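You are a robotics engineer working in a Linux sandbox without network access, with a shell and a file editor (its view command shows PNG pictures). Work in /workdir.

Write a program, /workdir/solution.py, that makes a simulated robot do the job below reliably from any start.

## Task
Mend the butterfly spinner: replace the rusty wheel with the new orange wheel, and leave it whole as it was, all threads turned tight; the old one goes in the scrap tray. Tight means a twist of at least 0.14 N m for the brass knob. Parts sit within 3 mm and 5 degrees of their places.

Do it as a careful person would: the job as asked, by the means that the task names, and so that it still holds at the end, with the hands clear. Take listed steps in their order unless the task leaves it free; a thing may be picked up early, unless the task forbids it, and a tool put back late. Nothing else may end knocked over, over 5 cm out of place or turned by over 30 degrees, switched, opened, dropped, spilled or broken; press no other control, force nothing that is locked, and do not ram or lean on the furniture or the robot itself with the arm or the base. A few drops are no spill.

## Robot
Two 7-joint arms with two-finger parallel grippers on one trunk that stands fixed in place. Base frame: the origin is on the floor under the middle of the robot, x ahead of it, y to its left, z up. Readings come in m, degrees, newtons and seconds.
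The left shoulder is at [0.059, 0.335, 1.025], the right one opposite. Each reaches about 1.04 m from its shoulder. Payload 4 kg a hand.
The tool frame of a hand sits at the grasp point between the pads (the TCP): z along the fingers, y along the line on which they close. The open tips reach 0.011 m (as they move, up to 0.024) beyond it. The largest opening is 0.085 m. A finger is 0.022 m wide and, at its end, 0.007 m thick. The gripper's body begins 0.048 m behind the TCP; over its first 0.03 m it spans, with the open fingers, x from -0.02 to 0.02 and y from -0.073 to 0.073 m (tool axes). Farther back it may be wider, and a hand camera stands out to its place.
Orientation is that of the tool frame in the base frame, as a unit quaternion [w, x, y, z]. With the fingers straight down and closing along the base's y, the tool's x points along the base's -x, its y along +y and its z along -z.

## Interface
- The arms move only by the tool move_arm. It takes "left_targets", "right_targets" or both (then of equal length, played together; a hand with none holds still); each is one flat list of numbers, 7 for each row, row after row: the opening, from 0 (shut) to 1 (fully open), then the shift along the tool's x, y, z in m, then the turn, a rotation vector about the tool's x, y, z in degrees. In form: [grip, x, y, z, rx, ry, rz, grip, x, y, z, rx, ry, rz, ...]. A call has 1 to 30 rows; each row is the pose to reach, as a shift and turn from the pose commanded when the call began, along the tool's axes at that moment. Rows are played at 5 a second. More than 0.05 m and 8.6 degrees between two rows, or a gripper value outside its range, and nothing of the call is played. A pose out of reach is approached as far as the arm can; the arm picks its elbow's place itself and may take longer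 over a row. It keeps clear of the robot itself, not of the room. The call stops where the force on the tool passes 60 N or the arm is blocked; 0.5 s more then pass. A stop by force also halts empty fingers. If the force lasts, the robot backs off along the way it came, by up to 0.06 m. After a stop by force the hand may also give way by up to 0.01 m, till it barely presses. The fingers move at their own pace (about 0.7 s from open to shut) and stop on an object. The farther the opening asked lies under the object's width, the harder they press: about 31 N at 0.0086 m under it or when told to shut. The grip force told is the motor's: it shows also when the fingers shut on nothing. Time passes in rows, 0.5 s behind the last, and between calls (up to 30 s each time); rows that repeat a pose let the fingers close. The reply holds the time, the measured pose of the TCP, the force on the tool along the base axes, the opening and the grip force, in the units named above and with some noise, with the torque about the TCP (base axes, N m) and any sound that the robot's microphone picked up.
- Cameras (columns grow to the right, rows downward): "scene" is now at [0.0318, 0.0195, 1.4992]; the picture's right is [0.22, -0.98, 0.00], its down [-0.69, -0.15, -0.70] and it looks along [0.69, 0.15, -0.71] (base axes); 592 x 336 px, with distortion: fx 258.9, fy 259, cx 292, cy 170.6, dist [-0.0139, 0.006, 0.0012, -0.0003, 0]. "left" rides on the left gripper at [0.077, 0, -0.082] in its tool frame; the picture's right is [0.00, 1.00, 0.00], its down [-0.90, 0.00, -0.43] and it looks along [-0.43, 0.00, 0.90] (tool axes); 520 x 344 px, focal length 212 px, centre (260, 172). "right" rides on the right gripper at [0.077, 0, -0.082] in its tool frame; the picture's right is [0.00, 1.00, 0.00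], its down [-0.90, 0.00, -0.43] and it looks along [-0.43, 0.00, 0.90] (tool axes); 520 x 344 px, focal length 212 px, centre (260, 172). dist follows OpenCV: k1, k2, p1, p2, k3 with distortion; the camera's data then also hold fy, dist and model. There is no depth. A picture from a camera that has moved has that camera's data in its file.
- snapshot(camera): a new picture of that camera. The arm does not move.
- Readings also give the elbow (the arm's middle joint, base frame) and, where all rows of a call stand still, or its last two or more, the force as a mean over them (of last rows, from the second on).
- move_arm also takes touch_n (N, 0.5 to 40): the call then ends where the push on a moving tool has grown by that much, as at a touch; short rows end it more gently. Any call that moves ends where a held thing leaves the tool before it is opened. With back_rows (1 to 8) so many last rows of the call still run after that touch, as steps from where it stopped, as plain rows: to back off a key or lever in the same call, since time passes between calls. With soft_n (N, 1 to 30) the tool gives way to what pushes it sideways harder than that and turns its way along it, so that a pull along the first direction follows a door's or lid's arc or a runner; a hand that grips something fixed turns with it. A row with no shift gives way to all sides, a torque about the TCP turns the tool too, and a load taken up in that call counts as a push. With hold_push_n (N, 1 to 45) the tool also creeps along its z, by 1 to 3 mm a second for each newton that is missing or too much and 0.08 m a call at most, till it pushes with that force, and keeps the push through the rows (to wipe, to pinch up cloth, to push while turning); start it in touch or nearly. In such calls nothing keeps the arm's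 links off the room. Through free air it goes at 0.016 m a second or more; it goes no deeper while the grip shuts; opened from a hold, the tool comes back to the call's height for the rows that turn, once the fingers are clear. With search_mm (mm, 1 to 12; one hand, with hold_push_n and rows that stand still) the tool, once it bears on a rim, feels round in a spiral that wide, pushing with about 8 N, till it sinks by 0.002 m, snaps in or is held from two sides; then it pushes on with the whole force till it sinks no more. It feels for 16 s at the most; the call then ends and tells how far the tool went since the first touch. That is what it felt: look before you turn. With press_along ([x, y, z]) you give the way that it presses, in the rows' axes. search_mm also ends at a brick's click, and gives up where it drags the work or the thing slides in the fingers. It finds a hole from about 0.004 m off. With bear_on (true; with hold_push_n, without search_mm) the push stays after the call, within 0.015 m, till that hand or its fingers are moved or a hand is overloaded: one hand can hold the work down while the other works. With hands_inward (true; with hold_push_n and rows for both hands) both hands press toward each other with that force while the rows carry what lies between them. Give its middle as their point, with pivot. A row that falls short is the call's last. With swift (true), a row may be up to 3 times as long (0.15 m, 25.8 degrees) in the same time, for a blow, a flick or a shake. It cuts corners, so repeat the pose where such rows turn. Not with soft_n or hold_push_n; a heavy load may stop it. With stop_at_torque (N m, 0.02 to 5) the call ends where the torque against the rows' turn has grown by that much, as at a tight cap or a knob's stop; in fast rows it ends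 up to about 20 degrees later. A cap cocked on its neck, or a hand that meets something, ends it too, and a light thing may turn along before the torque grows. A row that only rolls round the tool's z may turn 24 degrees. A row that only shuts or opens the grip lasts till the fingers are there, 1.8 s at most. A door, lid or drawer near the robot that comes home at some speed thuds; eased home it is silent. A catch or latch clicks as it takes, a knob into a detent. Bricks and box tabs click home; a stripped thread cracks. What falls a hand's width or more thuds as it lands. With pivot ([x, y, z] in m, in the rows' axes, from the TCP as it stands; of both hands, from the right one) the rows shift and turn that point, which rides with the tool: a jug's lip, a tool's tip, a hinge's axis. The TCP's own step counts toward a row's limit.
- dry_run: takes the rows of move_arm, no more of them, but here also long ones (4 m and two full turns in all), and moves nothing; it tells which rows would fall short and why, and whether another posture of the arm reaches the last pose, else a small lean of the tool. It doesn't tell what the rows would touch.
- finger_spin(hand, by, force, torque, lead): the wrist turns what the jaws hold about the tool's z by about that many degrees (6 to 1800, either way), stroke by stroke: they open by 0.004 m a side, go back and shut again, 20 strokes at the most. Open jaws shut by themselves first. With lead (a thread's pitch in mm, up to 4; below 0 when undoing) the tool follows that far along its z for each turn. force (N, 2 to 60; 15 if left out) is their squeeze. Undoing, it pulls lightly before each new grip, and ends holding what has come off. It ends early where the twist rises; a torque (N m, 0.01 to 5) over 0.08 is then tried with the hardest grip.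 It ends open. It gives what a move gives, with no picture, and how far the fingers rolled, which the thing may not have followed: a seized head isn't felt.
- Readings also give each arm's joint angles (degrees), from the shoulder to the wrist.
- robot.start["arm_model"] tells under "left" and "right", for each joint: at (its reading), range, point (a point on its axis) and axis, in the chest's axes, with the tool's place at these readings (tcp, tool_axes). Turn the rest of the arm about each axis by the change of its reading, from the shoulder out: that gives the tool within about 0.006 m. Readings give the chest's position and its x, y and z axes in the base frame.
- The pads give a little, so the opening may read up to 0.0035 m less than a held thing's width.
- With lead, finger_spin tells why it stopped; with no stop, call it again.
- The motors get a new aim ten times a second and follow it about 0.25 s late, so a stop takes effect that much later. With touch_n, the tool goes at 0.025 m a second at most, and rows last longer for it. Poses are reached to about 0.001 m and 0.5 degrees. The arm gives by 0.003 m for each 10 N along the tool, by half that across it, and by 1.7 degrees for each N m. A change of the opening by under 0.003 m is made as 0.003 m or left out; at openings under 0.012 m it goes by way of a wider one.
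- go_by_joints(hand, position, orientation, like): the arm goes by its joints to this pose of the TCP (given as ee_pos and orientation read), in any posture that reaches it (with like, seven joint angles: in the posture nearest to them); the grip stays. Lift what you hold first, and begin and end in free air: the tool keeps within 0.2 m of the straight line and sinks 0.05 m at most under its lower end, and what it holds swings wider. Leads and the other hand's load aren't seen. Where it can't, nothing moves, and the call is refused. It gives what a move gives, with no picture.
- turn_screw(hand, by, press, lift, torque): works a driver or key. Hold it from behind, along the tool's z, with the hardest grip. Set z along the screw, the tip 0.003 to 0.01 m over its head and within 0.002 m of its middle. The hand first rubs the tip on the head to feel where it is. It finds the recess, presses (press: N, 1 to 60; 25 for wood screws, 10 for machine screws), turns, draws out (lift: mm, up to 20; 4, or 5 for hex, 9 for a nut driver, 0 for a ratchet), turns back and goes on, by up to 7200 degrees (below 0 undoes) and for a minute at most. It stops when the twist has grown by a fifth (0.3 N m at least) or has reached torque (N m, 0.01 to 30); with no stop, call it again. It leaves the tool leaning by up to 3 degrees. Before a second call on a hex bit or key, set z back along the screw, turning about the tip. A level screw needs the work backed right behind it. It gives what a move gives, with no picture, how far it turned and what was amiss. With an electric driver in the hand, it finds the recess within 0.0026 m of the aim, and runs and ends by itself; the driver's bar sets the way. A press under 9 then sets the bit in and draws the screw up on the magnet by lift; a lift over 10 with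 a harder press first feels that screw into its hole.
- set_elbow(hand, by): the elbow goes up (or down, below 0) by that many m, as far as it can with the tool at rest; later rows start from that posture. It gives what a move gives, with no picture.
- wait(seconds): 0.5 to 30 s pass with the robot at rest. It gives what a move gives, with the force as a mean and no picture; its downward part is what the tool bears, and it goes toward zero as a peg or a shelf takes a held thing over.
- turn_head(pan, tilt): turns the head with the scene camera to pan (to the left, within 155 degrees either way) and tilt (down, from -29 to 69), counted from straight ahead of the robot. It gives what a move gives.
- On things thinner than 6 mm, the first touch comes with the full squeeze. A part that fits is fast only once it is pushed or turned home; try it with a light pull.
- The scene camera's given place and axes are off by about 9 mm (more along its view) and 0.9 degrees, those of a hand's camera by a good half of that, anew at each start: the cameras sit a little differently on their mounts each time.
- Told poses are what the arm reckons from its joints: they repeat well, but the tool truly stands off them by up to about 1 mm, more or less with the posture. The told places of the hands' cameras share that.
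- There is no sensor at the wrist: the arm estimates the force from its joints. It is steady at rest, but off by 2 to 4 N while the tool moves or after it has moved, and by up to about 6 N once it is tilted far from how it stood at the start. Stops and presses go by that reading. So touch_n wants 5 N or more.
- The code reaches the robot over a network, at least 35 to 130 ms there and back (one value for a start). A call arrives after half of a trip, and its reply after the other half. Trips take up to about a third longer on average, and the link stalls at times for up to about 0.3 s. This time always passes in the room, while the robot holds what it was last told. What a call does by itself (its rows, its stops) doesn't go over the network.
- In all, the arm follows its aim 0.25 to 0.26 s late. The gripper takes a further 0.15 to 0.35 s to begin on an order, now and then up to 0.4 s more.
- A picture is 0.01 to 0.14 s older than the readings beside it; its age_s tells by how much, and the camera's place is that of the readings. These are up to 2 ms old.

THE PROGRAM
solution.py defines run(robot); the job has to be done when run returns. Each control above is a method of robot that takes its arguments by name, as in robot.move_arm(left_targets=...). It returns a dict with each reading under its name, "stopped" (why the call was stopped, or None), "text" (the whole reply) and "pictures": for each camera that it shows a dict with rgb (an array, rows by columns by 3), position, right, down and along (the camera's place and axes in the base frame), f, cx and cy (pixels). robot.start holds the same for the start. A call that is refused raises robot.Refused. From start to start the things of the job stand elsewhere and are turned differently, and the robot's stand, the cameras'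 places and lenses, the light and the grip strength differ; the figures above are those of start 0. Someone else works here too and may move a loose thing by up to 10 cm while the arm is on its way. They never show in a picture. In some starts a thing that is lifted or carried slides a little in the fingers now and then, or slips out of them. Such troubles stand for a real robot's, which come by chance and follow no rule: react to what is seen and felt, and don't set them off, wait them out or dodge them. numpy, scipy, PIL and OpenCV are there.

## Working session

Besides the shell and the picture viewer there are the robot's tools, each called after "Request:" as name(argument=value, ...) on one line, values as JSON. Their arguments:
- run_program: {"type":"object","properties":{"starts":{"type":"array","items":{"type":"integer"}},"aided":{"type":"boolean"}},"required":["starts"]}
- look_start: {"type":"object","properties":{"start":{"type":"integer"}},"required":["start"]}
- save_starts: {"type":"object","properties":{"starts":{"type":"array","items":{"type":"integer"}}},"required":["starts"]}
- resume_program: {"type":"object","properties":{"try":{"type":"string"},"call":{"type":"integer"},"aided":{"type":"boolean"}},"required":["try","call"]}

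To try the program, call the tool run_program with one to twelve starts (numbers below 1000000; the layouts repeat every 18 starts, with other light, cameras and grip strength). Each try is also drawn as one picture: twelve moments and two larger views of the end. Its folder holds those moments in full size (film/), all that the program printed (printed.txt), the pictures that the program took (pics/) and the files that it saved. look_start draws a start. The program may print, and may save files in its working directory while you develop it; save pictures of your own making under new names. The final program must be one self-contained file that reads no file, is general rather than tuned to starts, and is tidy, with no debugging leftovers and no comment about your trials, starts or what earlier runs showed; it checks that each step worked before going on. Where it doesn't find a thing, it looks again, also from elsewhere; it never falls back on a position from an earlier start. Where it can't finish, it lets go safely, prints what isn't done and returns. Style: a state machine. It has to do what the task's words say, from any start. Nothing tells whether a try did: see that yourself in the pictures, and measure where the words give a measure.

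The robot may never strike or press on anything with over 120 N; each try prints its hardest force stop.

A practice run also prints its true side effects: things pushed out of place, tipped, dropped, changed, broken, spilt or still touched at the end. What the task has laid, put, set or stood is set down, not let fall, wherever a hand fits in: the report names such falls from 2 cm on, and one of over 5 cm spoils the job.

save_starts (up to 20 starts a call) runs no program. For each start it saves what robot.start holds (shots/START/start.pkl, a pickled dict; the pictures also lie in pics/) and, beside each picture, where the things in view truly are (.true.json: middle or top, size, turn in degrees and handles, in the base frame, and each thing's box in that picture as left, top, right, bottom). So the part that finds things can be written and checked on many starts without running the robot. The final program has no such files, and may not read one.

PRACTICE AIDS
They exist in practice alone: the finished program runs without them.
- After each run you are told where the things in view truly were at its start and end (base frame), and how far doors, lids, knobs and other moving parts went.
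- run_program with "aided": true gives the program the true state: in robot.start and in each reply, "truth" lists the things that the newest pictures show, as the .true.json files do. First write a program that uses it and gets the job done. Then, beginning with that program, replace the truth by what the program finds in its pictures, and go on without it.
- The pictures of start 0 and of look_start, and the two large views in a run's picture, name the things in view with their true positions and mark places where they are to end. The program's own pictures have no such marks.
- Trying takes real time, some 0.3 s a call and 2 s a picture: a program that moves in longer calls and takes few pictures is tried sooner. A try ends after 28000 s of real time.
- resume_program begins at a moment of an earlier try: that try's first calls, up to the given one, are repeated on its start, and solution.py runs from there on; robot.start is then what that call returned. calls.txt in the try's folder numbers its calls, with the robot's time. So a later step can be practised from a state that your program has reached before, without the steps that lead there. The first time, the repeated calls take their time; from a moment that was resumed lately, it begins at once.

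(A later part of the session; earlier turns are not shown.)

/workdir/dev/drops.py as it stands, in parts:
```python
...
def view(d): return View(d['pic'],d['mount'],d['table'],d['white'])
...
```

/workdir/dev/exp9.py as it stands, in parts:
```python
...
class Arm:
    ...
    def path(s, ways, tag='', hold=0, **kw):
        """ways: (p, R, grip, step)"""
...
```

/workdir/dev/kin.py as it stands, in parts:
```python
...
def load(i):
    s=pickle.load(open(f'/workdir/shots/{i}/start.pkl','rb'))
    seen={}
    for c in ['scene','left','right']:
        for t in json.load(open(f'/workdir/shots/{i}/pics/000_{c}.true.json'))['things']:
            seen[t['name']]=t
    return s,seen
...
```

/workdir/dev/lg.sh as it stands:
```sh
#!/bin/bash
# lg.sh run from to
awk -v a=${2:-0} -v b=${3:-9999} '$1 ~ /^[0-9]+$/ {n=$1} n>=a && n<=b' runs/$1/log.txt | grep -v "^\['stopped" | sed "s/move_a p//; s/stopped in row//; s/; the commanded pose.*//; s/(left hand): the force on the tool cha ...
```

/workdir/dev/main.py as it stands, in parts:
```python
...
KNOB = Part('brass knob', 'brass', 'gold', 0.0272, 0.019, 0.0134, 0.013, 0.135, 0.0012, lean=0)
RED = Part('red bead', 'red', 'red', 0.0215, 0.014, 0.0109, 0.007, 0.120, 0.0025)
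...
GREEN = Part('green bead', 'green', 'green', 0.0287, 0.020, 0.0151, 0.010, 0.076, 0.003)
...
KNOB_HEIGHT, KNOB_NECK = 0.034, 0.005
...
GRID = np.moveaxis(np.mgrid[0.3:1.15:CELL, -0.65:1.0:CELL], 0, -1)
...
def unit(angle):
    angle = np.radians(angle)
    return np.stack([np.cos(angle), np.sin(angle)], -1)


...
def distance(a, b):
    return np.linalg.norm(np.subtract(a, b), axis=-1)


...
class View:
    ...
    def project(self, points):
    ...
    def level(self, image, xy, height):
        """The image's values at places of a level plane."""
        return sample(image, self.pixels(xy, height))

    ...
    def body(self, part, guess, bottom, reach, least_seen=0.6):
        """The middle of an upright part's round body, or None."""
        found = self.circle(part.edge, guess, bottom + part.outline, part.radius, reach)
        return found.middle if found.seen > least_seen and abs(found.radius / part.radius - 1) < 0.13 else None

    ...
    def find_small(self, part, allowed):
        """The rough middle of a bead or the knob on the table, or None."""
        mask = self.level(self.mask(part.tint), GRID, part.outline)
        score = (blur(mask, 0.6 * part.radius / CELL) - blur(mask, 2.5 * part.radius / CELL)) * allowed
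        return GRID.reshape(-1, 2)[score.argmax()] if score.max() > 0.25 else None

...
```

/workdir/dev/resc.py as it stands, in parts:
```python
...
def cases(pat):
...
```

```bash
cd /workdir && python3 dev/resc.py '016_*' 2>&1 | cut -c1-220; cat dev/drops.py; cat dev/t_lie2.py; cat dev/show.py; ls runs | tail -20
```

```text
108 67 brass ([142, -36, 14], -2.0, 90) err [ 0 -9 -2] [0.1, 0.99, 0.0] -  
108 87 brass ([143, -36, 14], -2.0, 90) err [  0 -10   1] [0.0, 1.0, 0.0]  (z [0.66 0.57 -0.48] y [-0.59 -0.0 -0.81] lean -125 gap 3.0) ["Setback('the fingers did not close on the "] 0.0
108 104 brass ([148, -22, 11], 50.0, 123) err [ 1 -6  1] [0.0, 0.0, 1.0] -  
108 123 brass ([147, -22, 11], 50.0, 123) err [ 1 -6  1] [0.0, 0.0, 1.0] -  
108 143 brass ([147, -22, 11], 50.0, 123) err [ 1 -6  1] [0.0, 0.0, 1.0] -  
108 162 brass ([147, -22, 11], 50.0, 123) err [ 1 -6  1] [0.0, 0.0, 1.0]  (z [0.5 0.05 -0.87] y [0.1 -0.99 0.0] lean 30 gap 11.0) ["Setback('the fingers did not close on the "] 30.3
108 179 brass ([152, -21, 11], 47.0, 123) err [ 0 -7  1] [0.0, 0.0, 1.0]  (z [0.43 -0.25 -0.87] y [-0.5 -0.87 0.0] lean 30 gap 16.0) ["Setback('the fingers did not close on the "] 30.3
108 196 brass ([153, -19, 11], 37.0, 122) err [ 2 -6  4] [0.0, 0.0, 1.0]  (z [0.79 0.35 -0.5] y [0.41 -0.91 0.0] lean 60 gap 18.0) ["Setback('the fingers did not close on the "] 30.3
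108 213 brass ([153, -28, 14], 14.0, 90) err [-146  129   -2] [-0.74, -0.67, 0.0]  (z [0.8 0.33 -0.5] y [0.58 -0.64 0.5] lean -35 gap 9.0) ["Setback('the fingers did not close on the "] 0.0
108 231 brass ([153, -29, 14], 14.0, 90) err [ 1 -9  1] [-0.21, 0.98, 0.0]  (z [0.36 -0.65 -0.67] y [0.93 0.2 0.31] lean 45 gap 9.0)  27.9
108 251 red b ([175, 259, 7], -84.0, 0) err [ 0 -2  2] [0.0, 0.0, 1.0]  (z [0.49 0.1 -0.87] y [0.21 -0.98 0.0] lean 30 gap 11.0)  21.6
108 272 blue  ([30, 117, 14], -61.0, 0) err [1 1 1] [0.0, -0.12, 0.99]  (z [0.39 0.28 -0.88] y [0.41 -0.91 -0.11] lean 25 gap 10.0)  24.0
108 293 green ([-98, 116, 10], -62.0, 180) err [ 3  0 -1] [0.0, 0.0, 1.0]  (z [0.42 0.04 -0.91] y [0.1 -0.99 0.0] lean 25 gap 26.0)  28.8
108 314 rusty ([0, -97, 21], -78.0, 12) err [ 2  0 -3] [-0.12, 0.24, 0.96]  (z [0.09 -0.07 -0.99] y [-0.97 -0.22 -0.07] lean -10 gap 12.0)  23.1
108 335 brass ([7, 215, 14], -26.0, 90) err [-2 -7 -5] [0.41, 0.91, 0.0] - ["Setback('the brass knob is out of reach')"] 
108 345 brass ([8, 215, 14], -26.0, 90) err [-3 -8 -2] [0.41, 0.91, 0.0] - ["Setback('the brass knob is out of reach')"] 
108 355 brass ([8, 215, 14], -26.0, 90) err [-3 -8 -2] [0.41, 0.91, 0.0] - ["Setback('the brass knob is out of reach')"] 
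108 365 brass ([7, 215, 14], -26.0, 90) err [-3 -7 -5] [0.41, 0.91, 0.0] - ["Setback('the brass knob is out of reach')"] 
108 375 brass ([8, 215, 14], -26.0, 90) err [-2 -7 -5] [0.41, 0.91, 0.0] - ["Setback('the brass knob is out of reach')"] 
108 385 brass ([7, 215, 14], -26.0, 90) err [-2 -7 -5] [0.41, 0.91, 0.0] - ["Setback('the brass knob is out of reach')"] 
112 70 brass ([27, 108, 14], 118.0, 90) err [8 4 2] [-0.91, -0.41, 0.0] -  
112 90 brass ([28, 107, 14], 118.0, 90) err [7 4 5] [-0.91, -0.41, 0.0] -  
112 109 brass ([28, 108, 14], 116.0, 90) err [-20 -17   8] [0.0, 0.0, 1.0] -  
112 129 brass ([28, 108, 14], 116.0, 90) err [-20 -17   8] [0.0, 0.0, 1.0] -  
112 148 brass ([27, 109, 14], 116.0, 90) err [-20 -17   8] [0.0, 0.0, 1.0]  (z [0.17 -0.3 -0.94] y [-0.87 -0.5 0.0] lean 20 gap 7.0) ["Setback('the fingers did not close on the "] 0.0
112 166 brass ([29, 108, 14], 117.0, 90) err [-24 -20   8] [0.0, 0.0, 1.0]  (z [-0.04 -0.34 -0.94] y [-0.99 0.1 0.0] lean 20 gap 5.0) ["Setback('the fingers met something on the "] 45.2
112 181 brass ([29, 108, 14], 117.0, 90) err [-23 -19   5] [0.74, 0.67, 0.0]  (z [-0.13 -0.12 -0.98] y [0.67 -0.74 0.0] lean 80 gap -7.0) ["Setback('the fingers met something on the "] 45.2
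112 196 brass ([28, 108, 14], 117.0, 90) err [-24 -17   8] [0.0, 0.0, 1.0]  (z [0.0 0.0 -1.0] y [0.98 0.21 0.0] lean 0 gap 6.0) ["Setback('the fingers did not close on the "] 0.0
112 214 brass ([30, 108, 14], 117.0, 90) err [-31 -23   5] [0.0, 0.0, 1.0]  (z [-0.01 0.09 -1.0] y [0.99 0.1 0.0] lean 5 gap 7.0) ["Setback('the fingers met something on the "] 45.2
112 229 brass ([30, 108, 14], 117.0, 90) err [-31 -20   5] [0.0, 0.0, 1.0]  (z [0.17 -0.3 -0.94] y [-0.87 -0.5 0.0] lean 20 gap 4.0) ["Setback('the fingers did not close on the "] 23.2
112 246 brass ([35, 109, 14], 121.0, 90) err [-40 -21   8] [0.0, 0.0, 1.0]  (z [-0.05 -0.5 -0.87] y [0.99 -0.1 0.0] lean -30 gap 4.0) ["Setback('the fingers met something on the "] 45.2
112 261 brass ([36, 109, 14], 121.0, 90) err [-37 -21   5] [0.0, 0.0, 1.0]  (z [0.46 -0.2 -0.87] y [-0.41 -0.91 0.0] lean 30 gap -0.0) ["Setback('the fingers did not close on the "] 22.9
112 279 brass ([36, 109, 14], 121.0, 90) err [-37 -21   5] [0.0, 0.0, 1.0]  (z [-0.01 0.09 -1.0] y [0.99 0.1 0.0] lean 5 gap 7.0) ["Setback('the fingers met something on the "] 45.2
112 294 brass ([35, 109, 14], 121.0, 90) err [-37 -18   5] [0.0, 0.0, 1.0]  (z [0.23 -0.25 -0.94] y [0.74 0.67 0.0] lean -20 gap 2.0) ["Setback('the fingers did not close on the "] 23.6
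112 311 brass ([37, 110, 14], 121.0, 90) err [-41 -22  -1] [0.0, 0.0, 1.0]  (z [-0.02 0.09 -1.0] y [0.98 0.21 0.0] lean 5 gap 8.0) ["Setback('the fingers met something on the "] 45.2
117 68 brass ([292, -150, 14], 169.0, 90) err [ 0 -9 -5] [0.21, 0.98, 0.0]  (z [0.54 -0.47 -0.7] y [0.73 -0.15 0.67] lean 70 gap 9.0) ["Setback('the fingers did not close on the "] 0.0
117 85 brass ([310, -164, 14], 159.0, 90) err [-1 -9 -5] [0.41, 0.91, 0.0]  (z [0.64 -0.38 -0.67] y [0.61 -0.27 0.74] lean 85 gap 9.0) ["Setback('the fingers did not close on the "] 0.0
117 102 brass ([329, -176, 14], 155.0, 90) err [-2 -8 -5] [0.41, 0.91, 0.0]  (z [0.66 -0.48 -0.58] y [0.54 -0.24 0.81] lean 80 gap 6.0) ["Setback('the fingers did not close on the "] 0.0
117 119 brass ([345, -193, 20], -95.0, 63) err [-4 -9 -8] [0.67, 0.74, 0.0]  (z [0.79 -0.25 -0.55] y [-0.44 0.39 -0.81] lean -110 gap 5.0) ["Setback('the fingers did not close on the "] 0.0
117 136 brass ([364, -205, 20], -88.0, 58) err [ -2 -10  -8] [0.0, 0.0, 1.0]  (z [0.88 -0.39 -0.26] y [-0.41 -0.91 0.0] lean 75 gap 5.0) ["Setback('the fingers met something on the "] 45.1
117 152 brass ([363, -203, 20], -88.0, 58) err [-5 -7 -5] [0.0, 0.0, 1.0]  (z [0.86 -0.38 -0.34] y [-0.41 -0.91 0.0] lean 70 gap 9.0) ["Setback('the fingers did not close on the "] 31.5
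117 169 brass ([351, -218, 17], -125.0, 0) err [  5  -5 -11] [0.0, 0.0, 1.0]  (z [0.86 -0.38 -0.34] y [-0.41 -0.91 0.0] lean 70 gap 5.0) ["Setback('the brass knob slipped out of the"] 0.0
117 189 brass ([391, -276, 11], -154.0, 123) err [-399  299  109] [0.0, 0.0, 1.0] -  
117 209 brass ([391, -275, 11], -154.0, 123) err [-379  275   91] [-0.95, -0.31, 0.0] -  
117 228 brass ([391, -276, 11], -154.0, 123) err [-471  323   13] [0.0, 0.0, 1.0] -  
117 248 brass ([392, -276, 11], -154.0, 123) err [-471  323   13] [0.0, 0.0, 1.0] -  
117 269 brass ([391, -276, 11], -154.0, 123) err [-466  318   10] [0.74, -0.67, 0.0]  (z [0.07 0.47 -0.88] y [-0.61 -0.68 -0.41] lean 75 gap 9.0) ["Setback('the fingers met something on the "] 45.1
117 284 brass ([391, -276, 11], -154.0, 123) err [-489  326   -2] [0.0, 0.0, 1.0]  (z [0.42 -0.04 -0.91] y [-0.1 -0.99 0.0] lean 25 gap 22.0) ["Setback('the fingers did not close on the "] 23.4
119 68 brass ([233, 184, 14], -134.0, 90) err [ 6 -7 -1] [-0.74, 0.67, 0.0]  (z [0.61 -0.46 -0.64] y [-0.67 -0.74 -0.1] lean -40 gap 10.0)  27.6
119 103 red b ([124, -5, 10], 124.0, 90) err [ 0 -1  0] [0.81, 0.59, 0.0]  (z [0.13 -0.77 -0.63] y [0.39 -0.54 0.74] lean -110 gap 1.0) ["Setback('the fingers did not close on the "] 0.0
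119 120 red b ([134, -24, 10], -59.0, 90) err [-1 -1  3] [0.81, 0.59, 0.0] -  
119 139 red b ([134, -24, 10], -59.0, 90) err [ 0 -1  0] [0.81, 0.59, 0.0] -  
119 156 red b ([134, -24, 10], -59.0, 90) err [ 0 -1  0] [0.81, 0.59, 0.0] -  
119 176 red b ([134, -24, 10], -59.0, 90) err [-1 -1  3] [0.81, 0.59, 0.0] -  
119 195 red b ([134, -24, 10], -59.0, 90) err [-1 -1  3] [0.81, 0.59, 0.0]  (z [0.64 0.59 -0.49] y [0.57 -0.79 -0.21] lean -30 gap 11.0) ["Setback('the fingers did not close on the "] 0.0
119 213 red b ([134, -24, 10], -59.0, 90) err [-1 -1  3] [0.81, 0.59, 0.0]  (z [0.4 0.17 -0.9] y [-0.58 0.8 -0.1] lean 65 gap 11.0)  22.0
119 234 blue  ([-4, 47, 55], -130.0, 51) err [ -2  -6 -21] [0.33, 0.65, 0.68]  (z [-0.02 -0.13 -0.99] y [0.87 -0.48 0.04] lean 40 gap 11.0)  22.7
119 255 green ([21, 438, 14], 22.0, 90) err [ 1 -1 -1] [-0.41, 0.91, 0.0]  (z [0.23 -0.27 -0.93] y [0.91 0.4 0.1] lean 70 gap 23.0)  30.1
119 276 rusty ([9, -77, 24], -57.0, 18) err [-2  2 10] [-0.12, -0.36, 0.93]  (z [0.3 0.5 -0.81] y [0.68 -0.71 -0.19] lean 15 gap 11.0)  23.4
119 327 orang ([-8, 145, 16], 98.0, 0) err [-1 -2 -3] [0.0, 0.0, 1.0]  (z [0.48 0.43 -0.77] y [0.67 -0.74 0.0] lean 40 gap 10.0)  24.1
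import sys; sys.path.insert(0,'/workdir/dev')
import pickle,numpy as np,glob,re
from main import *
P={p.name:p for p in AS_FOUND+(ORANGE,)}
def drops(pat='014_*'):
    out=[]
    for r in sorted(glob.glob('/workdir/runs/'+pat)):
        vs={d['tag']:d for d in pickle.load(open(f'{r}/views.pkl','rb'))}; L=open(f'{r}/log.txt').read().split('\n'); T={}
        for i,l in enumerate(L):
            if not l.startswith('DROP'): continue
            part=P[' '.join(l.split()[1:3])]; tags=[L[i-1].split()[0]]
            for m in L[i+1:]:
                if m.startswith('##'): break
                if ' pic' in m: tags.append(m.split()[0])
            name={'orange wheel':'new orange wheel'}.get(part.name,part.name)
            t=[vs[k]['truth'][name] for k in tags if name in vs[k]['truth']]
            out.append(dict(run=r[-3:],part=part,views=[vs[k] for k in tags],truth=t[-1] if t else None))
    return out
def view(d): return View(d['pic'],d['mount'],d['table'],d['white'])
if __name__=='__main__':
    ims=[]
    for x in drops():
        t=x['truth']
        if not t or len(x['views'])<4 or (t['tilt'] in (0,180) and not (x['part'].wings and t['tilt'])): continue
        d=x['views'][-1]; V=view(d); c=V.project(np.array(t['centre'])).astype(int); h=60 if x['part'].wings else 30
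        im=cv2.resize(cv2.getRectSubPix(d['pic']['rgb'][:,:,::-1].copy(),(2*h,2*h),(float(c[0]),float(c[1]))),(256,256),interpolation=cv2.INTER_CUBIC)
        cv2.putText(im,f"{x['run']} {d['tag']} t{t['tilt']} z{t['centre'][2]-.74:.3f}",(3,15),0,0.5,(0,0,255),1); ims.append(im)
    while len(ims)%5: ims.append(ims[0]*0)
    cv2.imwrite('/workdir/tmp/a.png',np.vstack([np.hstack(ims[k:k+5]) for k in range(0,len(ims),5)]))
    print(drops()[0]['truth'])
import sys; sys.path.insert(0,'/workdir/dev')
from drops import *
res={}
for r in sorted(glob.glob('runs/01[24]_*')):
    if r.endswith('012_start75'): continue
    for d in pickle.load(open(f'{r}/views.pkl','rb')):
        if d['held'] or d['white'] is None: continue
        V=view(d)
        for part in (KNOB,RED,GREEN):
            t=d['truth'].get(part.name)
            if not t or not 0.74<t['centre'][2]<0.76 or distance(V.position[:2],t['centre'][:2])>0.1 or V.position[2]>1.1: continue
            c=np.array(t['centre']); c[2]=0.74+(0.011 if part is KNOB else c[2]-0.74); lying=60<t['tilt']<120
            offsets = np.moveaxis(np.mgrid[-35:36, -35:36], 0, -1) * 0.001
            mask = 2 * V.level(V.mask(part.tint), c[:2] + offsets, c[2] - V.table) - 1
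            shapes=[distance(offsets,0)<part.radius]
            for azimuth in range(0, 360, 6):
                along, across = offsets @ unit(azimuth), np.abs(offsets @ unit(azimuth + 90))
                neck = (along > 0) & (along < KNOB_HEIGHT - KNOB.length / 2) & (across < KNOB_NECK) & (part is KNOB)
                shapes.append(neck | ((2 * along / part.length) ** 4 + (across / part.radius) ** 4 < 1))
            sc=np.array([(cv2.filter2D(mask,-1,s.astype(np.float32))-1e3*(distance(offsets,0)>0.012)).max() for s in shapes])/shapes[1].sum()
            res.setdefault((part.name,lying),[]).append((sc[1:].max()-sc[0],sc[1:].max()-sc[1:].min(),sc.max()))
for k in sorted(res):
    a=np.array(res[k]); print(k,len(a),*[np.percentile(a[:,i],[0,5,50,85,95,100]).round(2) for i in range(3)])
import sys,pickle,cv2,numpy as np
# usage: show.py run out scale crop(x0,y0,x1,y1|all) cols tags...
run,out,sc,crop,cols=sys.argv[1:6]; sc=float(sc); cols=int(cols)
v=pickle.load(open(f'/workdir/runs/{run}/views.pkl','rb'))
tags=sys.argv[6:] or [d['tag'] for d in v]
ims=[]
for t in tags:
    for d in v:
        if d['tag']==t:
            im=d['pic']['rgb'][:,:,::-1]
            if crop!='all':
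                x0,y0,x1,y1=map(int,crop.split(',')); im=im[y0:y1,x0:x1]
            if d['pic']['down'][0]>0 and d['pic']['down'][2]>0: im=im[::-1,::-1]
            im=cv2.resize(np.ascontiguousarray(im),None,fx=sc,fy=sc,interpolation=cv2.INTER_CUBIC)
            cv2.putText(im,t,(5,20),0,0.6,(0,0,255),2); ims.append(im)
while len(ims)%cols: ims.append(ims[0]*0)
cv2.imwrite(f'/workdir/tmp/{out}.png',np.vstack([np.hstack(ims[k:k+cols]) for k in range(0,len(ims),cols)]))
013_start90
013_start92
013_start94
013_start98
014_start108
014_start110
014_start112
014_start115
014_start117
014_start119
014_start122
014_start125
015_start200
015_start201
015_start203
015_start204
016_start108
016_start112
016_start117
016_start119
```

```bash
cd /workdir && cat > dev/t_kpics.py <<'E'
import sys; sys.path.insert(0,'/workdir/dev')
from resc import *
ims=[];seen=set()
for x in cases(sys.argv[1]):
    t=x['truth']
    if x['part'] is not KNOB or not t: continue
    key=(x['run'],t['tilt']//10,tuple(np.round(x['c'][:2]/0.03)))
    if key in seen: continue
    seen.add(key)
    d=x['views'][-1]; V=view(d); c=V.project(np.array(t['centre'])); h=45
    im=cv2.resize(cv2.getRectSubPix(d['pic']['rgb'][:,:,::-1].copy(),(2*h,2*h),(float(np.clip(c[0],0,519)),float(np.clip(c[1],0,343)))),(300,300),interpolation=cv2.INTER_CUBIC)
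    cv2.putText(im,f"{x['run']} {d['tag']} t{t['tilt']} y{t['yaw']}",(3,15),0,0.5,(0,0,255),1); ims.append(im)
while len(ims)%5: ims.append(ims[0]*0)
cv2.imwrite('/workdir/tmp/a.png',np.vstack([np.hstack(ims[k:k+5]) for k in range(0,len(ims),5)]))
E
python3 dev/t_kpics.py '016_*'
```

```text
(no output)
```

View /workdir/tmp/a.png

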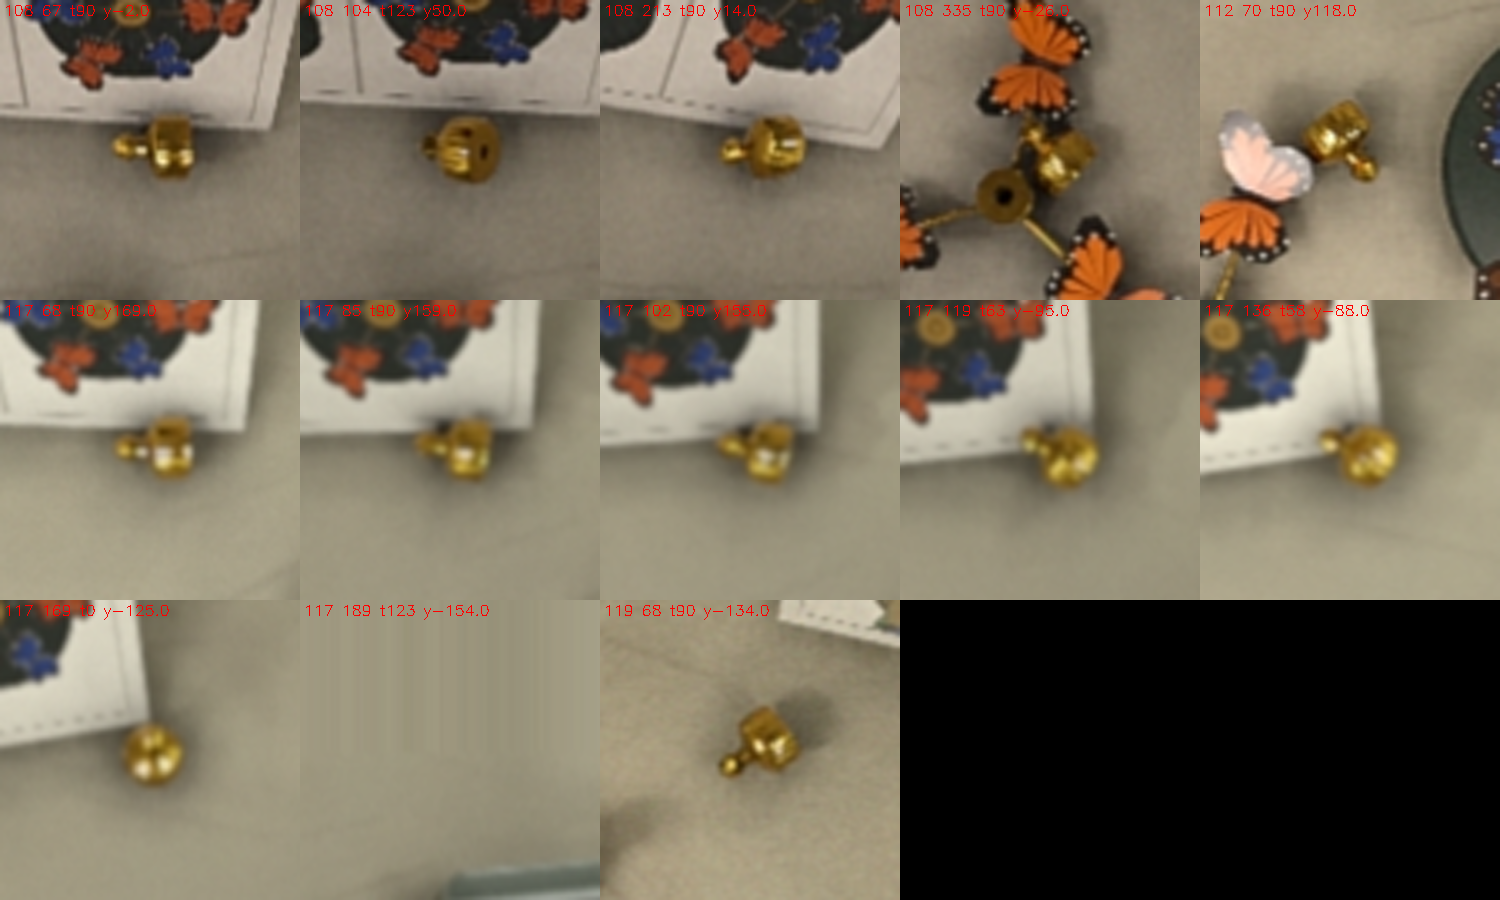

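```bash
cd /workdir && python3 dev/show.py 016_start112 a 1.4 all 2 90 109 148 214 && dev/lg.sh 016_start112 86 112 200 | head -60
```

```text
 86 pic 
 87 190.2 [543.2,-49.0,1077.4] F [-3.0,-0.5,0.4] w 85.1 j [38,27,-24,80,49,61,-77] e 1.4 
 88 pic greebead [665,-6,826] -113 0; brasknob [692,101,754] 118 90
 89 192.8 [633.1,115.7,947.3] F [-3.3,0.0,1.7] w 85.1 j [12,28,-18,104,60,22,-68] e 1.4 
 90 pic 
 = seek ('brass knob',[699.0,105.0,759.0],[-0.91,-0.41,0.0])
 = best_grip ('z',[-0.08,-0.26,-0.96],'y',[0.4,-0.89,0.21],'lean',-100,'gap',-12.0)
## TAKE 
 91 194.7 [658.6,-3.7,932.1] F [-3.1,0.8,2.0] w 38.9 j [20,38,-22,90,58,26,-62] e 1.36 
 92 195.7 [657.3,-4.5,892.7] F [-1.6,0.1,1.2] w 38.9 j [24,41,-15,93,64,20,-69] e 1.34 
 93 197.4 [657.6,-4.0,871.8] F [-2.9,-1.5,2.0] w 38.9 j [26,42,-12,94,69,17,-75] e 1.34 t9 
 94 199.5 [657.5,-3.6,873.1] F [-3.2,-0.9,0.8] w 23.9 j [25,42,-12,94,69,17,-75] e 1.34 
 95 201.4 [657.7,-3.5,931.3] F [-1.7,-0.5,1.0] w 23.9 j [19,38,-22,91,59,26,-61] e 1.36 
## PARK blue wheel
 96 202.3 [657.6,-3.4,932.2] F [-2.1,-0.6,0.6] w 23.9 j [19,38,-22,91,59,26,-61] e 1.36 
 97 204.2 [673.5,176.1,932.6] F [-3.3,-0.1,1.2] w 31.1 j [-10,34,-32,102,56,16,-42] e 1.37 
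 98 205.4 [673.5,176.1,932.5] F [-3.2,-0.1,1.1] w 0.0 j [-10,34,-32,102,56,16,-42] e 1.37 
DROP blue wheel 0.1
!! Setback('the blue wheel slipped out of the fingers')
## RECOVER 
 99 206.7 [673.6,176.1,932.5] F [-3.3,-0.2,1.1] w 16.0 j [-10,34,-32,102,56,16,-42] e 1.37 
## INSPECT 
 100 208.6 [654.9,-2.7,948.1] F [-2.3,-0.5,0.3] w 85.1 j [17,37,-25,90,57,28,-58] e 1.36 
 101 pic 
 = foot ('',[664.3,-6.4])
## RESCUE 
 102 210.4 [538.5,199.0,1078.7] F [-2.1,-1.6,-1.4] w 85.1 j [-2,5,-28,109,32,36,-47] e 1.44 
 103 pic 
 104 212.7 [537.9,500.4,1077.6] F [-2.0,-1.3,0.0] w 85.1 j [-72,10,-48,106,-16,34,38] e 1.44 
 105 pic 
 106 216.9 [543.3,-49.5,1077.6] F [-3.9,-1.0,0.0] w 85.1 j [36,28,-26,80,50,62,-77] e 1.4 
 107 pic oranwhee [609,183,759] 134 6; greebead [665,-6,826] -99 0; bluewhee [681,72,759] -42 13; brasknob [692,102,754] 116 90; rustwhee [663,-23,807] -92 0
 108 218.7 [611.6,97.8,947.6] F [-3.6,0.5,0.3] w 85.1 j [13,27,-20,106,64,21,-72] e 1.4 
 109 pic 
 = seek ('brass knob',[672.0,85.0,762.0],[0.0,0.0,1.0])
 = best_grip ('z',[-0.01,-0.09,-1.0],'y',[0.99,-0.1,0.0],'lean',-5,'gap',-6.0)
## TAKE 
 110 220.3 [659.3,-4.3,923.9] F [-2.7,-1.9,1.4] w 45.2 j [18,40,-25,90,63,27,-65] e 1.35 
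 111 221.4 [657.7,-3.9,864.9] F [-2.7,-0.8,1.2] w 45.2 j [23,43,-15,94,75,19,-80] e 1.33 
 112 223.7 [657.7,-4.8,844.3] F [-3.8,-1.3,2.0] w 45.2 j [26,45,-11,95,80,15,-86] e 1.32 t9 
```

View /workdir/tmp/a.png

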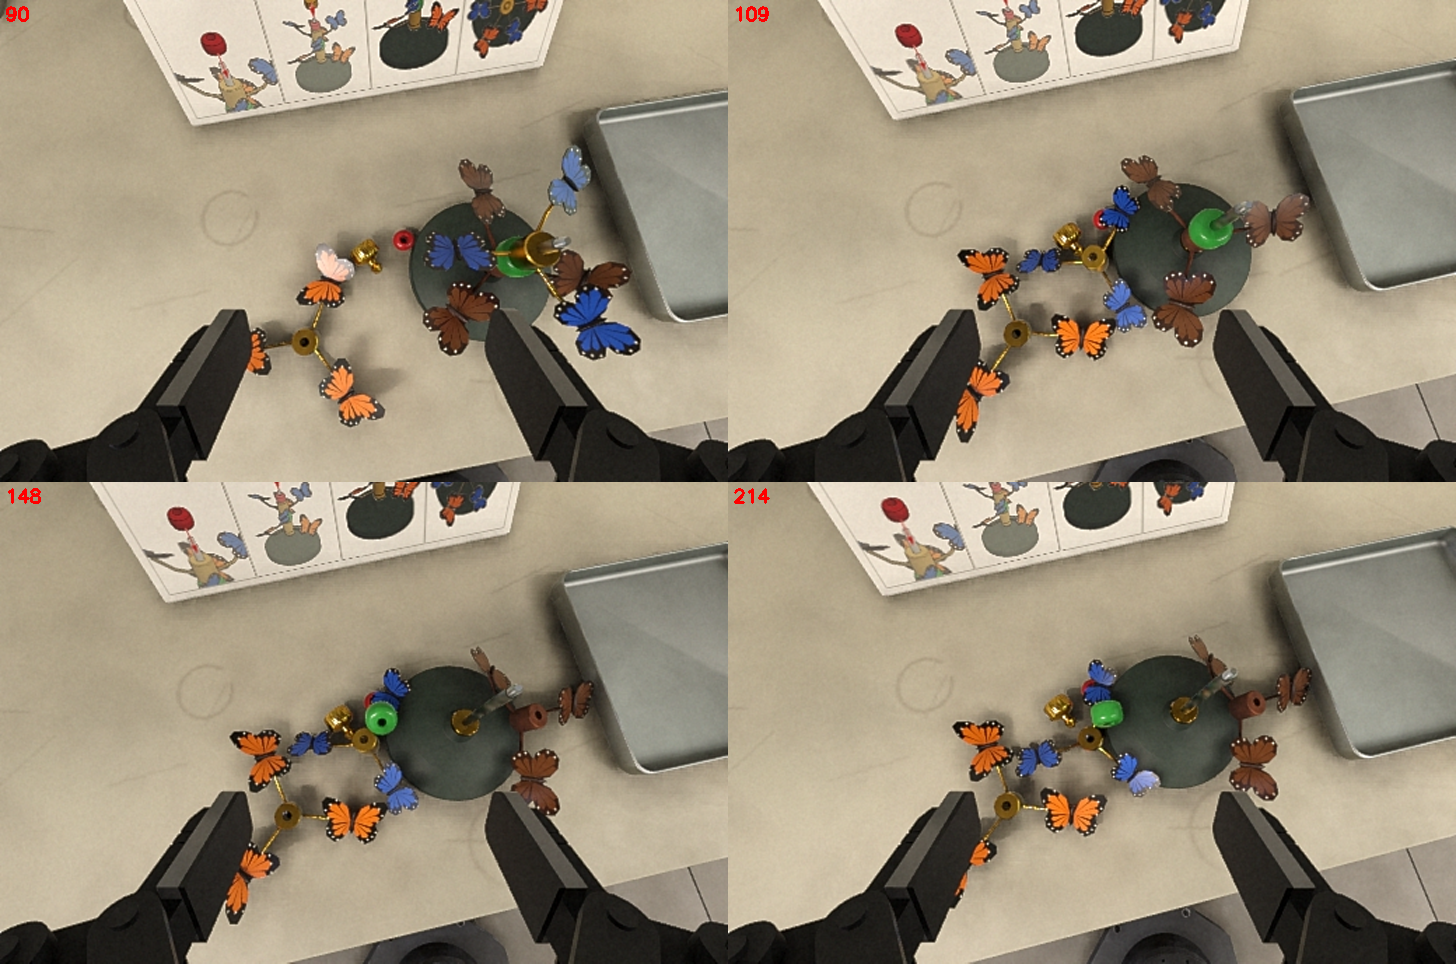

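```bash
cd /workdir && cat > dev/t_lie3.py <<'E'
import sys; sys.path.insert(0,'/workdir/dev')
from drops import *
res={}
offsets = np.moveaxis(np.mgrid[-35:36, -35:36], 0, -1) * 0.001
near=distance(offsets,0)<0.012
def score(mask,part,tilt,power):
    s,c=np.sin(np.radians(tilt)),abs(np.cos(np.radians(tilt))); sc=[]
    for azimuth in range(0, 360, 6):
        along, across = offsets @ unit(azimuth), np.abs(offsets @ unit(azimuth + 90))
        neck = (along > 0) & (along < (KNOB_HEIGHT - KNOB.length / 2)*s) & (across < KNOB_NECK) & (part is KNOB)
        half = part.length/2 if tilt==90 else part.radius
        shape=neck | (np.abs(along / half) ** power + (across / part.radius) ** power < 1)
        sc.append(cv2.filter2D(mask,-1,shape/shape.sum())[near].max())
    return np.max(sc),np.ptp(sc),6*np.argmax(sc)
for r in sorted(glob.glob('runs/01[246]_*')):
    if r.endswith('012_start75') or r.endswith('016_start112'): continue
    for d in pickle.load(open(f'{r}/views.pkl','rb')):
        if d['held'] or d['white'] is None: continue
        V=view(d); part=KNOB
        t=d['truth'].get(part.name)
        if not t or not 0.74<t['centre'][2]<0.765 or distance(V.position[:2],t['centre'][:2])>0.1 or V.position[2]>1.1: continue
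        c=np.array(t['centre']); c[2]=0.74+0.013
        mask = 2 * V.level(V.mask(part.tint), c[:2] + offsets, c[2] - V.table) - 1
        a,b=score(mask,part,90,4),score(mask,part,123,2)
        k=int(round(t['tilt']/30)*30)
        res.setdefault(k,[]).append((a[0],a[1],b[0],b[1],b[0]-a[0]))
        if k in(60,120): print(r[-3:],d['tag'],t['tilt'],t['yaw'],np.round(a,2),np.round(b,2))
for k in sorted(res):
    a=np.array(res[k]); print(k,len(a),*[np.percentile(a[:,i],[0,10,50,90,100]).round(2) for i in range(5)])
E
python3 dev/t_lie3.py
```

```text
108 104 123 50.0 [ 0.71  0.2  84.  ] [ 0.78  0.16 84.  ]
108 123 123 50.0 [ 0.77  0.23 84.  ] [ 0.84  0.16 84.  ]
108 143 123 50.0 [ 0.76  0.19 78.  ] [ 0.84  0.15 78.  ]
108 162 123 50.0 [ 0.77  0.24 84.  ] [ 0.83  0.17 84.  ]
108 179 123 47.0 [ 0.8   0.24 78.  ] [ 0.85  0.16 78.  ]
108 196 122 37.0 [  0.76   0.24 102.  ] [  0.81   0.18 102.  ]
0 30 [-0.99  0.53  0.6   0.68  0.95] [0.01 0.02 0.04 0.1  0.26] [-1.    0.64  0.7   0.79  0.96] [0.   0.02 0.03 0.07 0.18] [-0.    0.01  0.11  0.12  0.12]
90 30 [0.28 0.52 0.69 0.75 0.78] [0.37 0.39 0.41 0.44 0.46] [0.18 0.43 0.59 0.66 0.68] [0.17 0.19 0.21 0.22 0.23] [-0.12 -0.12 -0.1  -0.08 -0.04]
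120 6 [0.71 0.73 0.77 0.78 0.8 ] [0.19 0.2  0.23 0.24 0.24] [0.78 0.8  0.83 0.85 0.85] [0.15 0.16 0.16 0.17 0.18] [0.05 0.05 0.06 0.07 0.08]
```

```bash
cd /workdir && cat > dev/t_lie4.py <<'E'
import sys; sys.path.insert(0,'/workdir/dev')
from drops import *
res={}
offsets = np.moveaxis(np.mgrid[-35:36, -35:36], 0, -1) * 0.001
near=distance(offsets,0)<0.012
def score(mask,part):
    sc=[]
    for azimuth in range(0, 360, 6):
        along, across = offsets @ unit(azimuth), np.abs(offsets @ unit(azimuth + 90))
        neck = (along > 0) & (along < (KNOB_HEIGHT - KNOB.length / 2)) & (across < KNOB_NECK) & (part is KNOB)
        shape=neck | ((2*along / part.length) ** 4 + (across / part.radius) ** 4 < 1)
        sc.append(cv2.filter2D(mask,-1,shape/shape.sum())[near].max())
    return np.max(sc),np.ptp(sc)
for r in sorted(glob.glob('runs/01[2456]_*')):
    if r.endswith('012_start75') or r.endswith('016_start112'): continue
    for d in pickle.load(open(f'{r}/views.pkl','rb')):
        if d['held'] or d['white'] is None: continue
        V=view(d)
        for part in (KNOB,RED,GREEN):
            t=d['truth'].get(part.name)
            if not t and '015' in r and d['state'] in('FETCH','PARK'):
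                c=V.find_small(part,(distance(GRID,V.position[:2])<0.07)&(distance(GRID,d['rod'])>0.1))
                if c is None or (part is KNOB and V.body(part,c,0,0.01) is None): continue
                t=dict(centre=[*c,0.75],tilt=0)
            if not t or not 0.74<t['centre'][2]<0.765 or distance(V.position[:2],t['centre'][:2])>0.1 or V.position[2]>1.1: continue
            c=np.array(t['centre']); c[2]=0.74+part.outline
            mask = 2 * V.level(V.mask(part.tint), c[:2] + offsets, c[2] - V.table) - 1
            a=score(mask,part); k=int(round(t['tilt']/30)*30)%180
            res.setdefault((part.name,k,V.position[2]<0.95),[]).append(a)
            if k==0 and a[1]>0.11: print(r[-12:],d['tag'],d['state'],part.name,np.round(a,2),np.round(V.position-c,2),np.round(V.project(c)))
for k in sorted(res):
    a=np.array(res[k]); print(k,len(a),*[np.percentile(a[:,i],[0,10,50,90,100]).round(2) for i in range(2)])
E
python3 dev/t_lie4.py
```

```text
/012_start85 253 FETCH red bead [0.78 0.11] [-0.04  0.09  0.17] [386. 209.]
014_start110 79 TAKE red bead [-0.12  0.22] [ 0.   -0.05  0.3 ] [222. 223.]
014_start110 97 TAKE brass knob [0.95 0.24] [-0.02 -0.07  0.29] [206. 209.]
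014_start110 99 TAKE brass knob [0.87 0.24] [-0.01  0.03  0.29] [279. 209.]
014_start110 101 TAKE brass knob [0.93 0.26] [-0.02 -0.02  0.29] [242. 209.]
014_start110 101 TAKE red bead [-0.18  0.19] [ 0.02 -0.06  0.3 ] [217. 236.]
014_start115 91 TAKE red bead [0.76 0.12] [-0.05 -0.06  0.31] [212. 197.]
014_start115 131 FETCH red bead [0.75 0.14] [0.07 0.02 0.31] [271. 272.]
014_start117 80 TAKE red bead [0.62 0.12] [-0.   -0.05  0.32] [222. 215.]
014_start117 98 TAKE red bead [0.55 0.14] [ 0.01 -0.1   0.32] [193. 225.]
014_start117 100 TAKE red bead [0.58 0.13] [0.01 0.   0.32] [262. 227.]
014_start117 102 TAKE red bead [0.49 0.11] [ 0.01 -0.05  0.32] [227. 226.]
014_start119 80 TAKE red bead [0.64 0.14] [ 0.02 -0.05  0.31] [223. 220.]
014_start119 119 TAKE green bead [0.74 0.19] [ 0.01 -0.05  0.31] [222. 220.]
014_start119 121 TAKE red bead [0.69 0.12] [-0.01 -0.06  0.31] [222. 206.]
015_start200 118 FETCH brass knob [0.45 0.17] [0.   0.   0.15] [259. 222.]
015_start200 148 FETCH brass knob [0.42 0.17] [ 0.   -0.    0.15] [257. 222.]
015_start201 118 FETCH brass knob [0.43 0.15] [-0.    0.    0.17] [262. 211.]
015_start201 191 FETCH brass knob [0.41 0.14] [-0.    0.    0.17] [262. 214.]
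015_start203 118 FETCH brass knob [0.41 0.16] [0.   0.01 0.16] [264. 224.]
015_start203 159 FETCH brass knob [0.43 0.18] [0.   0.   0.16] [262. 224.]
015_start204 97 PARK green bead [0.73 0.12] [-0.04 -0.03  0.31] [257. 184.]
015_start204 118 FETCH brass knob [0.34 0.14] [ 0.01 -0.    0.16] [252. 222.]
015_start204 131 FETCH green bead [0.73 0.15] [-0.03 -0.03  0.31] [257. 187.]
015_start204 133 FETCH green bead [0.66 0.12] [ 0.01 -0.    0.17] [250. 225.]
015_start204 150 FETCH brass knob [0.35 0.13] [ 0.   -0.    0.17] [259. 220.]
016_start108 213 RESCUE green bead [0.69 0.16] [ 0.06 -0.02  0.31] [240. 258.]
016_start108 251 RESCUE red bead [0.72 0.11] [-0.04 -0.01  0.31] [261. 186.]
016_start108 272 RESCUE green bead [0.74 0.22] [ 0.08 -0.01  0.31] [247. 280.]
016_start119 266 PARK red bead [0.67 0.12] [ 0.06 -0.01  0.31] [244. 259.]
('brass knob', 0, np.False_) 38 [0.43 0.51 0.58 0.63 0.95] [0.02 0.02 0.04 0.08 0.26]
('brass knob', 0, np.True_) 16 [-0.99  0.35  0.44  0.66  0.66] [0.01 0.02 0.09 0.17 0.18]
('brass knob', 90, np.False_) 26 [0.28 0.51 0.68 0.75 0.78] [0.37 0.39 0.4  0.43 0.44]
('brass knob', 90, np.True_) 4 [0.67 0.68 0.72 0.75 0.77] [0.42 0.43 0.44 0.46 0.46]
('brass knob', 120, np.False_) 6 [0.71 0.73 0.77 0.78 0.8 ] [0.19 0.2  0.23 0.24 0.24]
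('green bead', 0, np.False_) 31 [0.69 0.71 0.75 0.77 0.82] [0.06 0.06 0.09 0.15 0.22]
('green bead', 0, np.True_) 10 [0.66 0.66 0.68 0.7  0.71] [0.06 0.07 0.08 0.09 0.12]
('green bead', 90, np.False_) 9 [0.36 0.45 0.53 0.65 0.66] [0.28 0.29 0.36 0.43 0.46]
('green bead', 120, np.False_) 2 [0.81 0.81 0.82 0.82 0.82] [0.04 0.04 0.04 0.04 0.04]
('green bead', 150, np.False_) 4 [0.77 0.78 0.81 0.85 0.86] [0.04 0.05 0.06 0.07 0.08]
('red bead', 0, np.False_) 51 [-0.75  0.49  0.69  0.76  0.81] [0.03 0.05 0.07 0.13 0.22]
('red bead', 0, np.True_) 12 [0.53 0.55 0.59 0.67 0.78] [0.04 0.04 0.06 0.06 0.11]
('red bead', 90, np.False_) 10 [0.49 0.5  0.53 0.59 0.61] [0.33 0.34 0.35 0.41 0.41]
```

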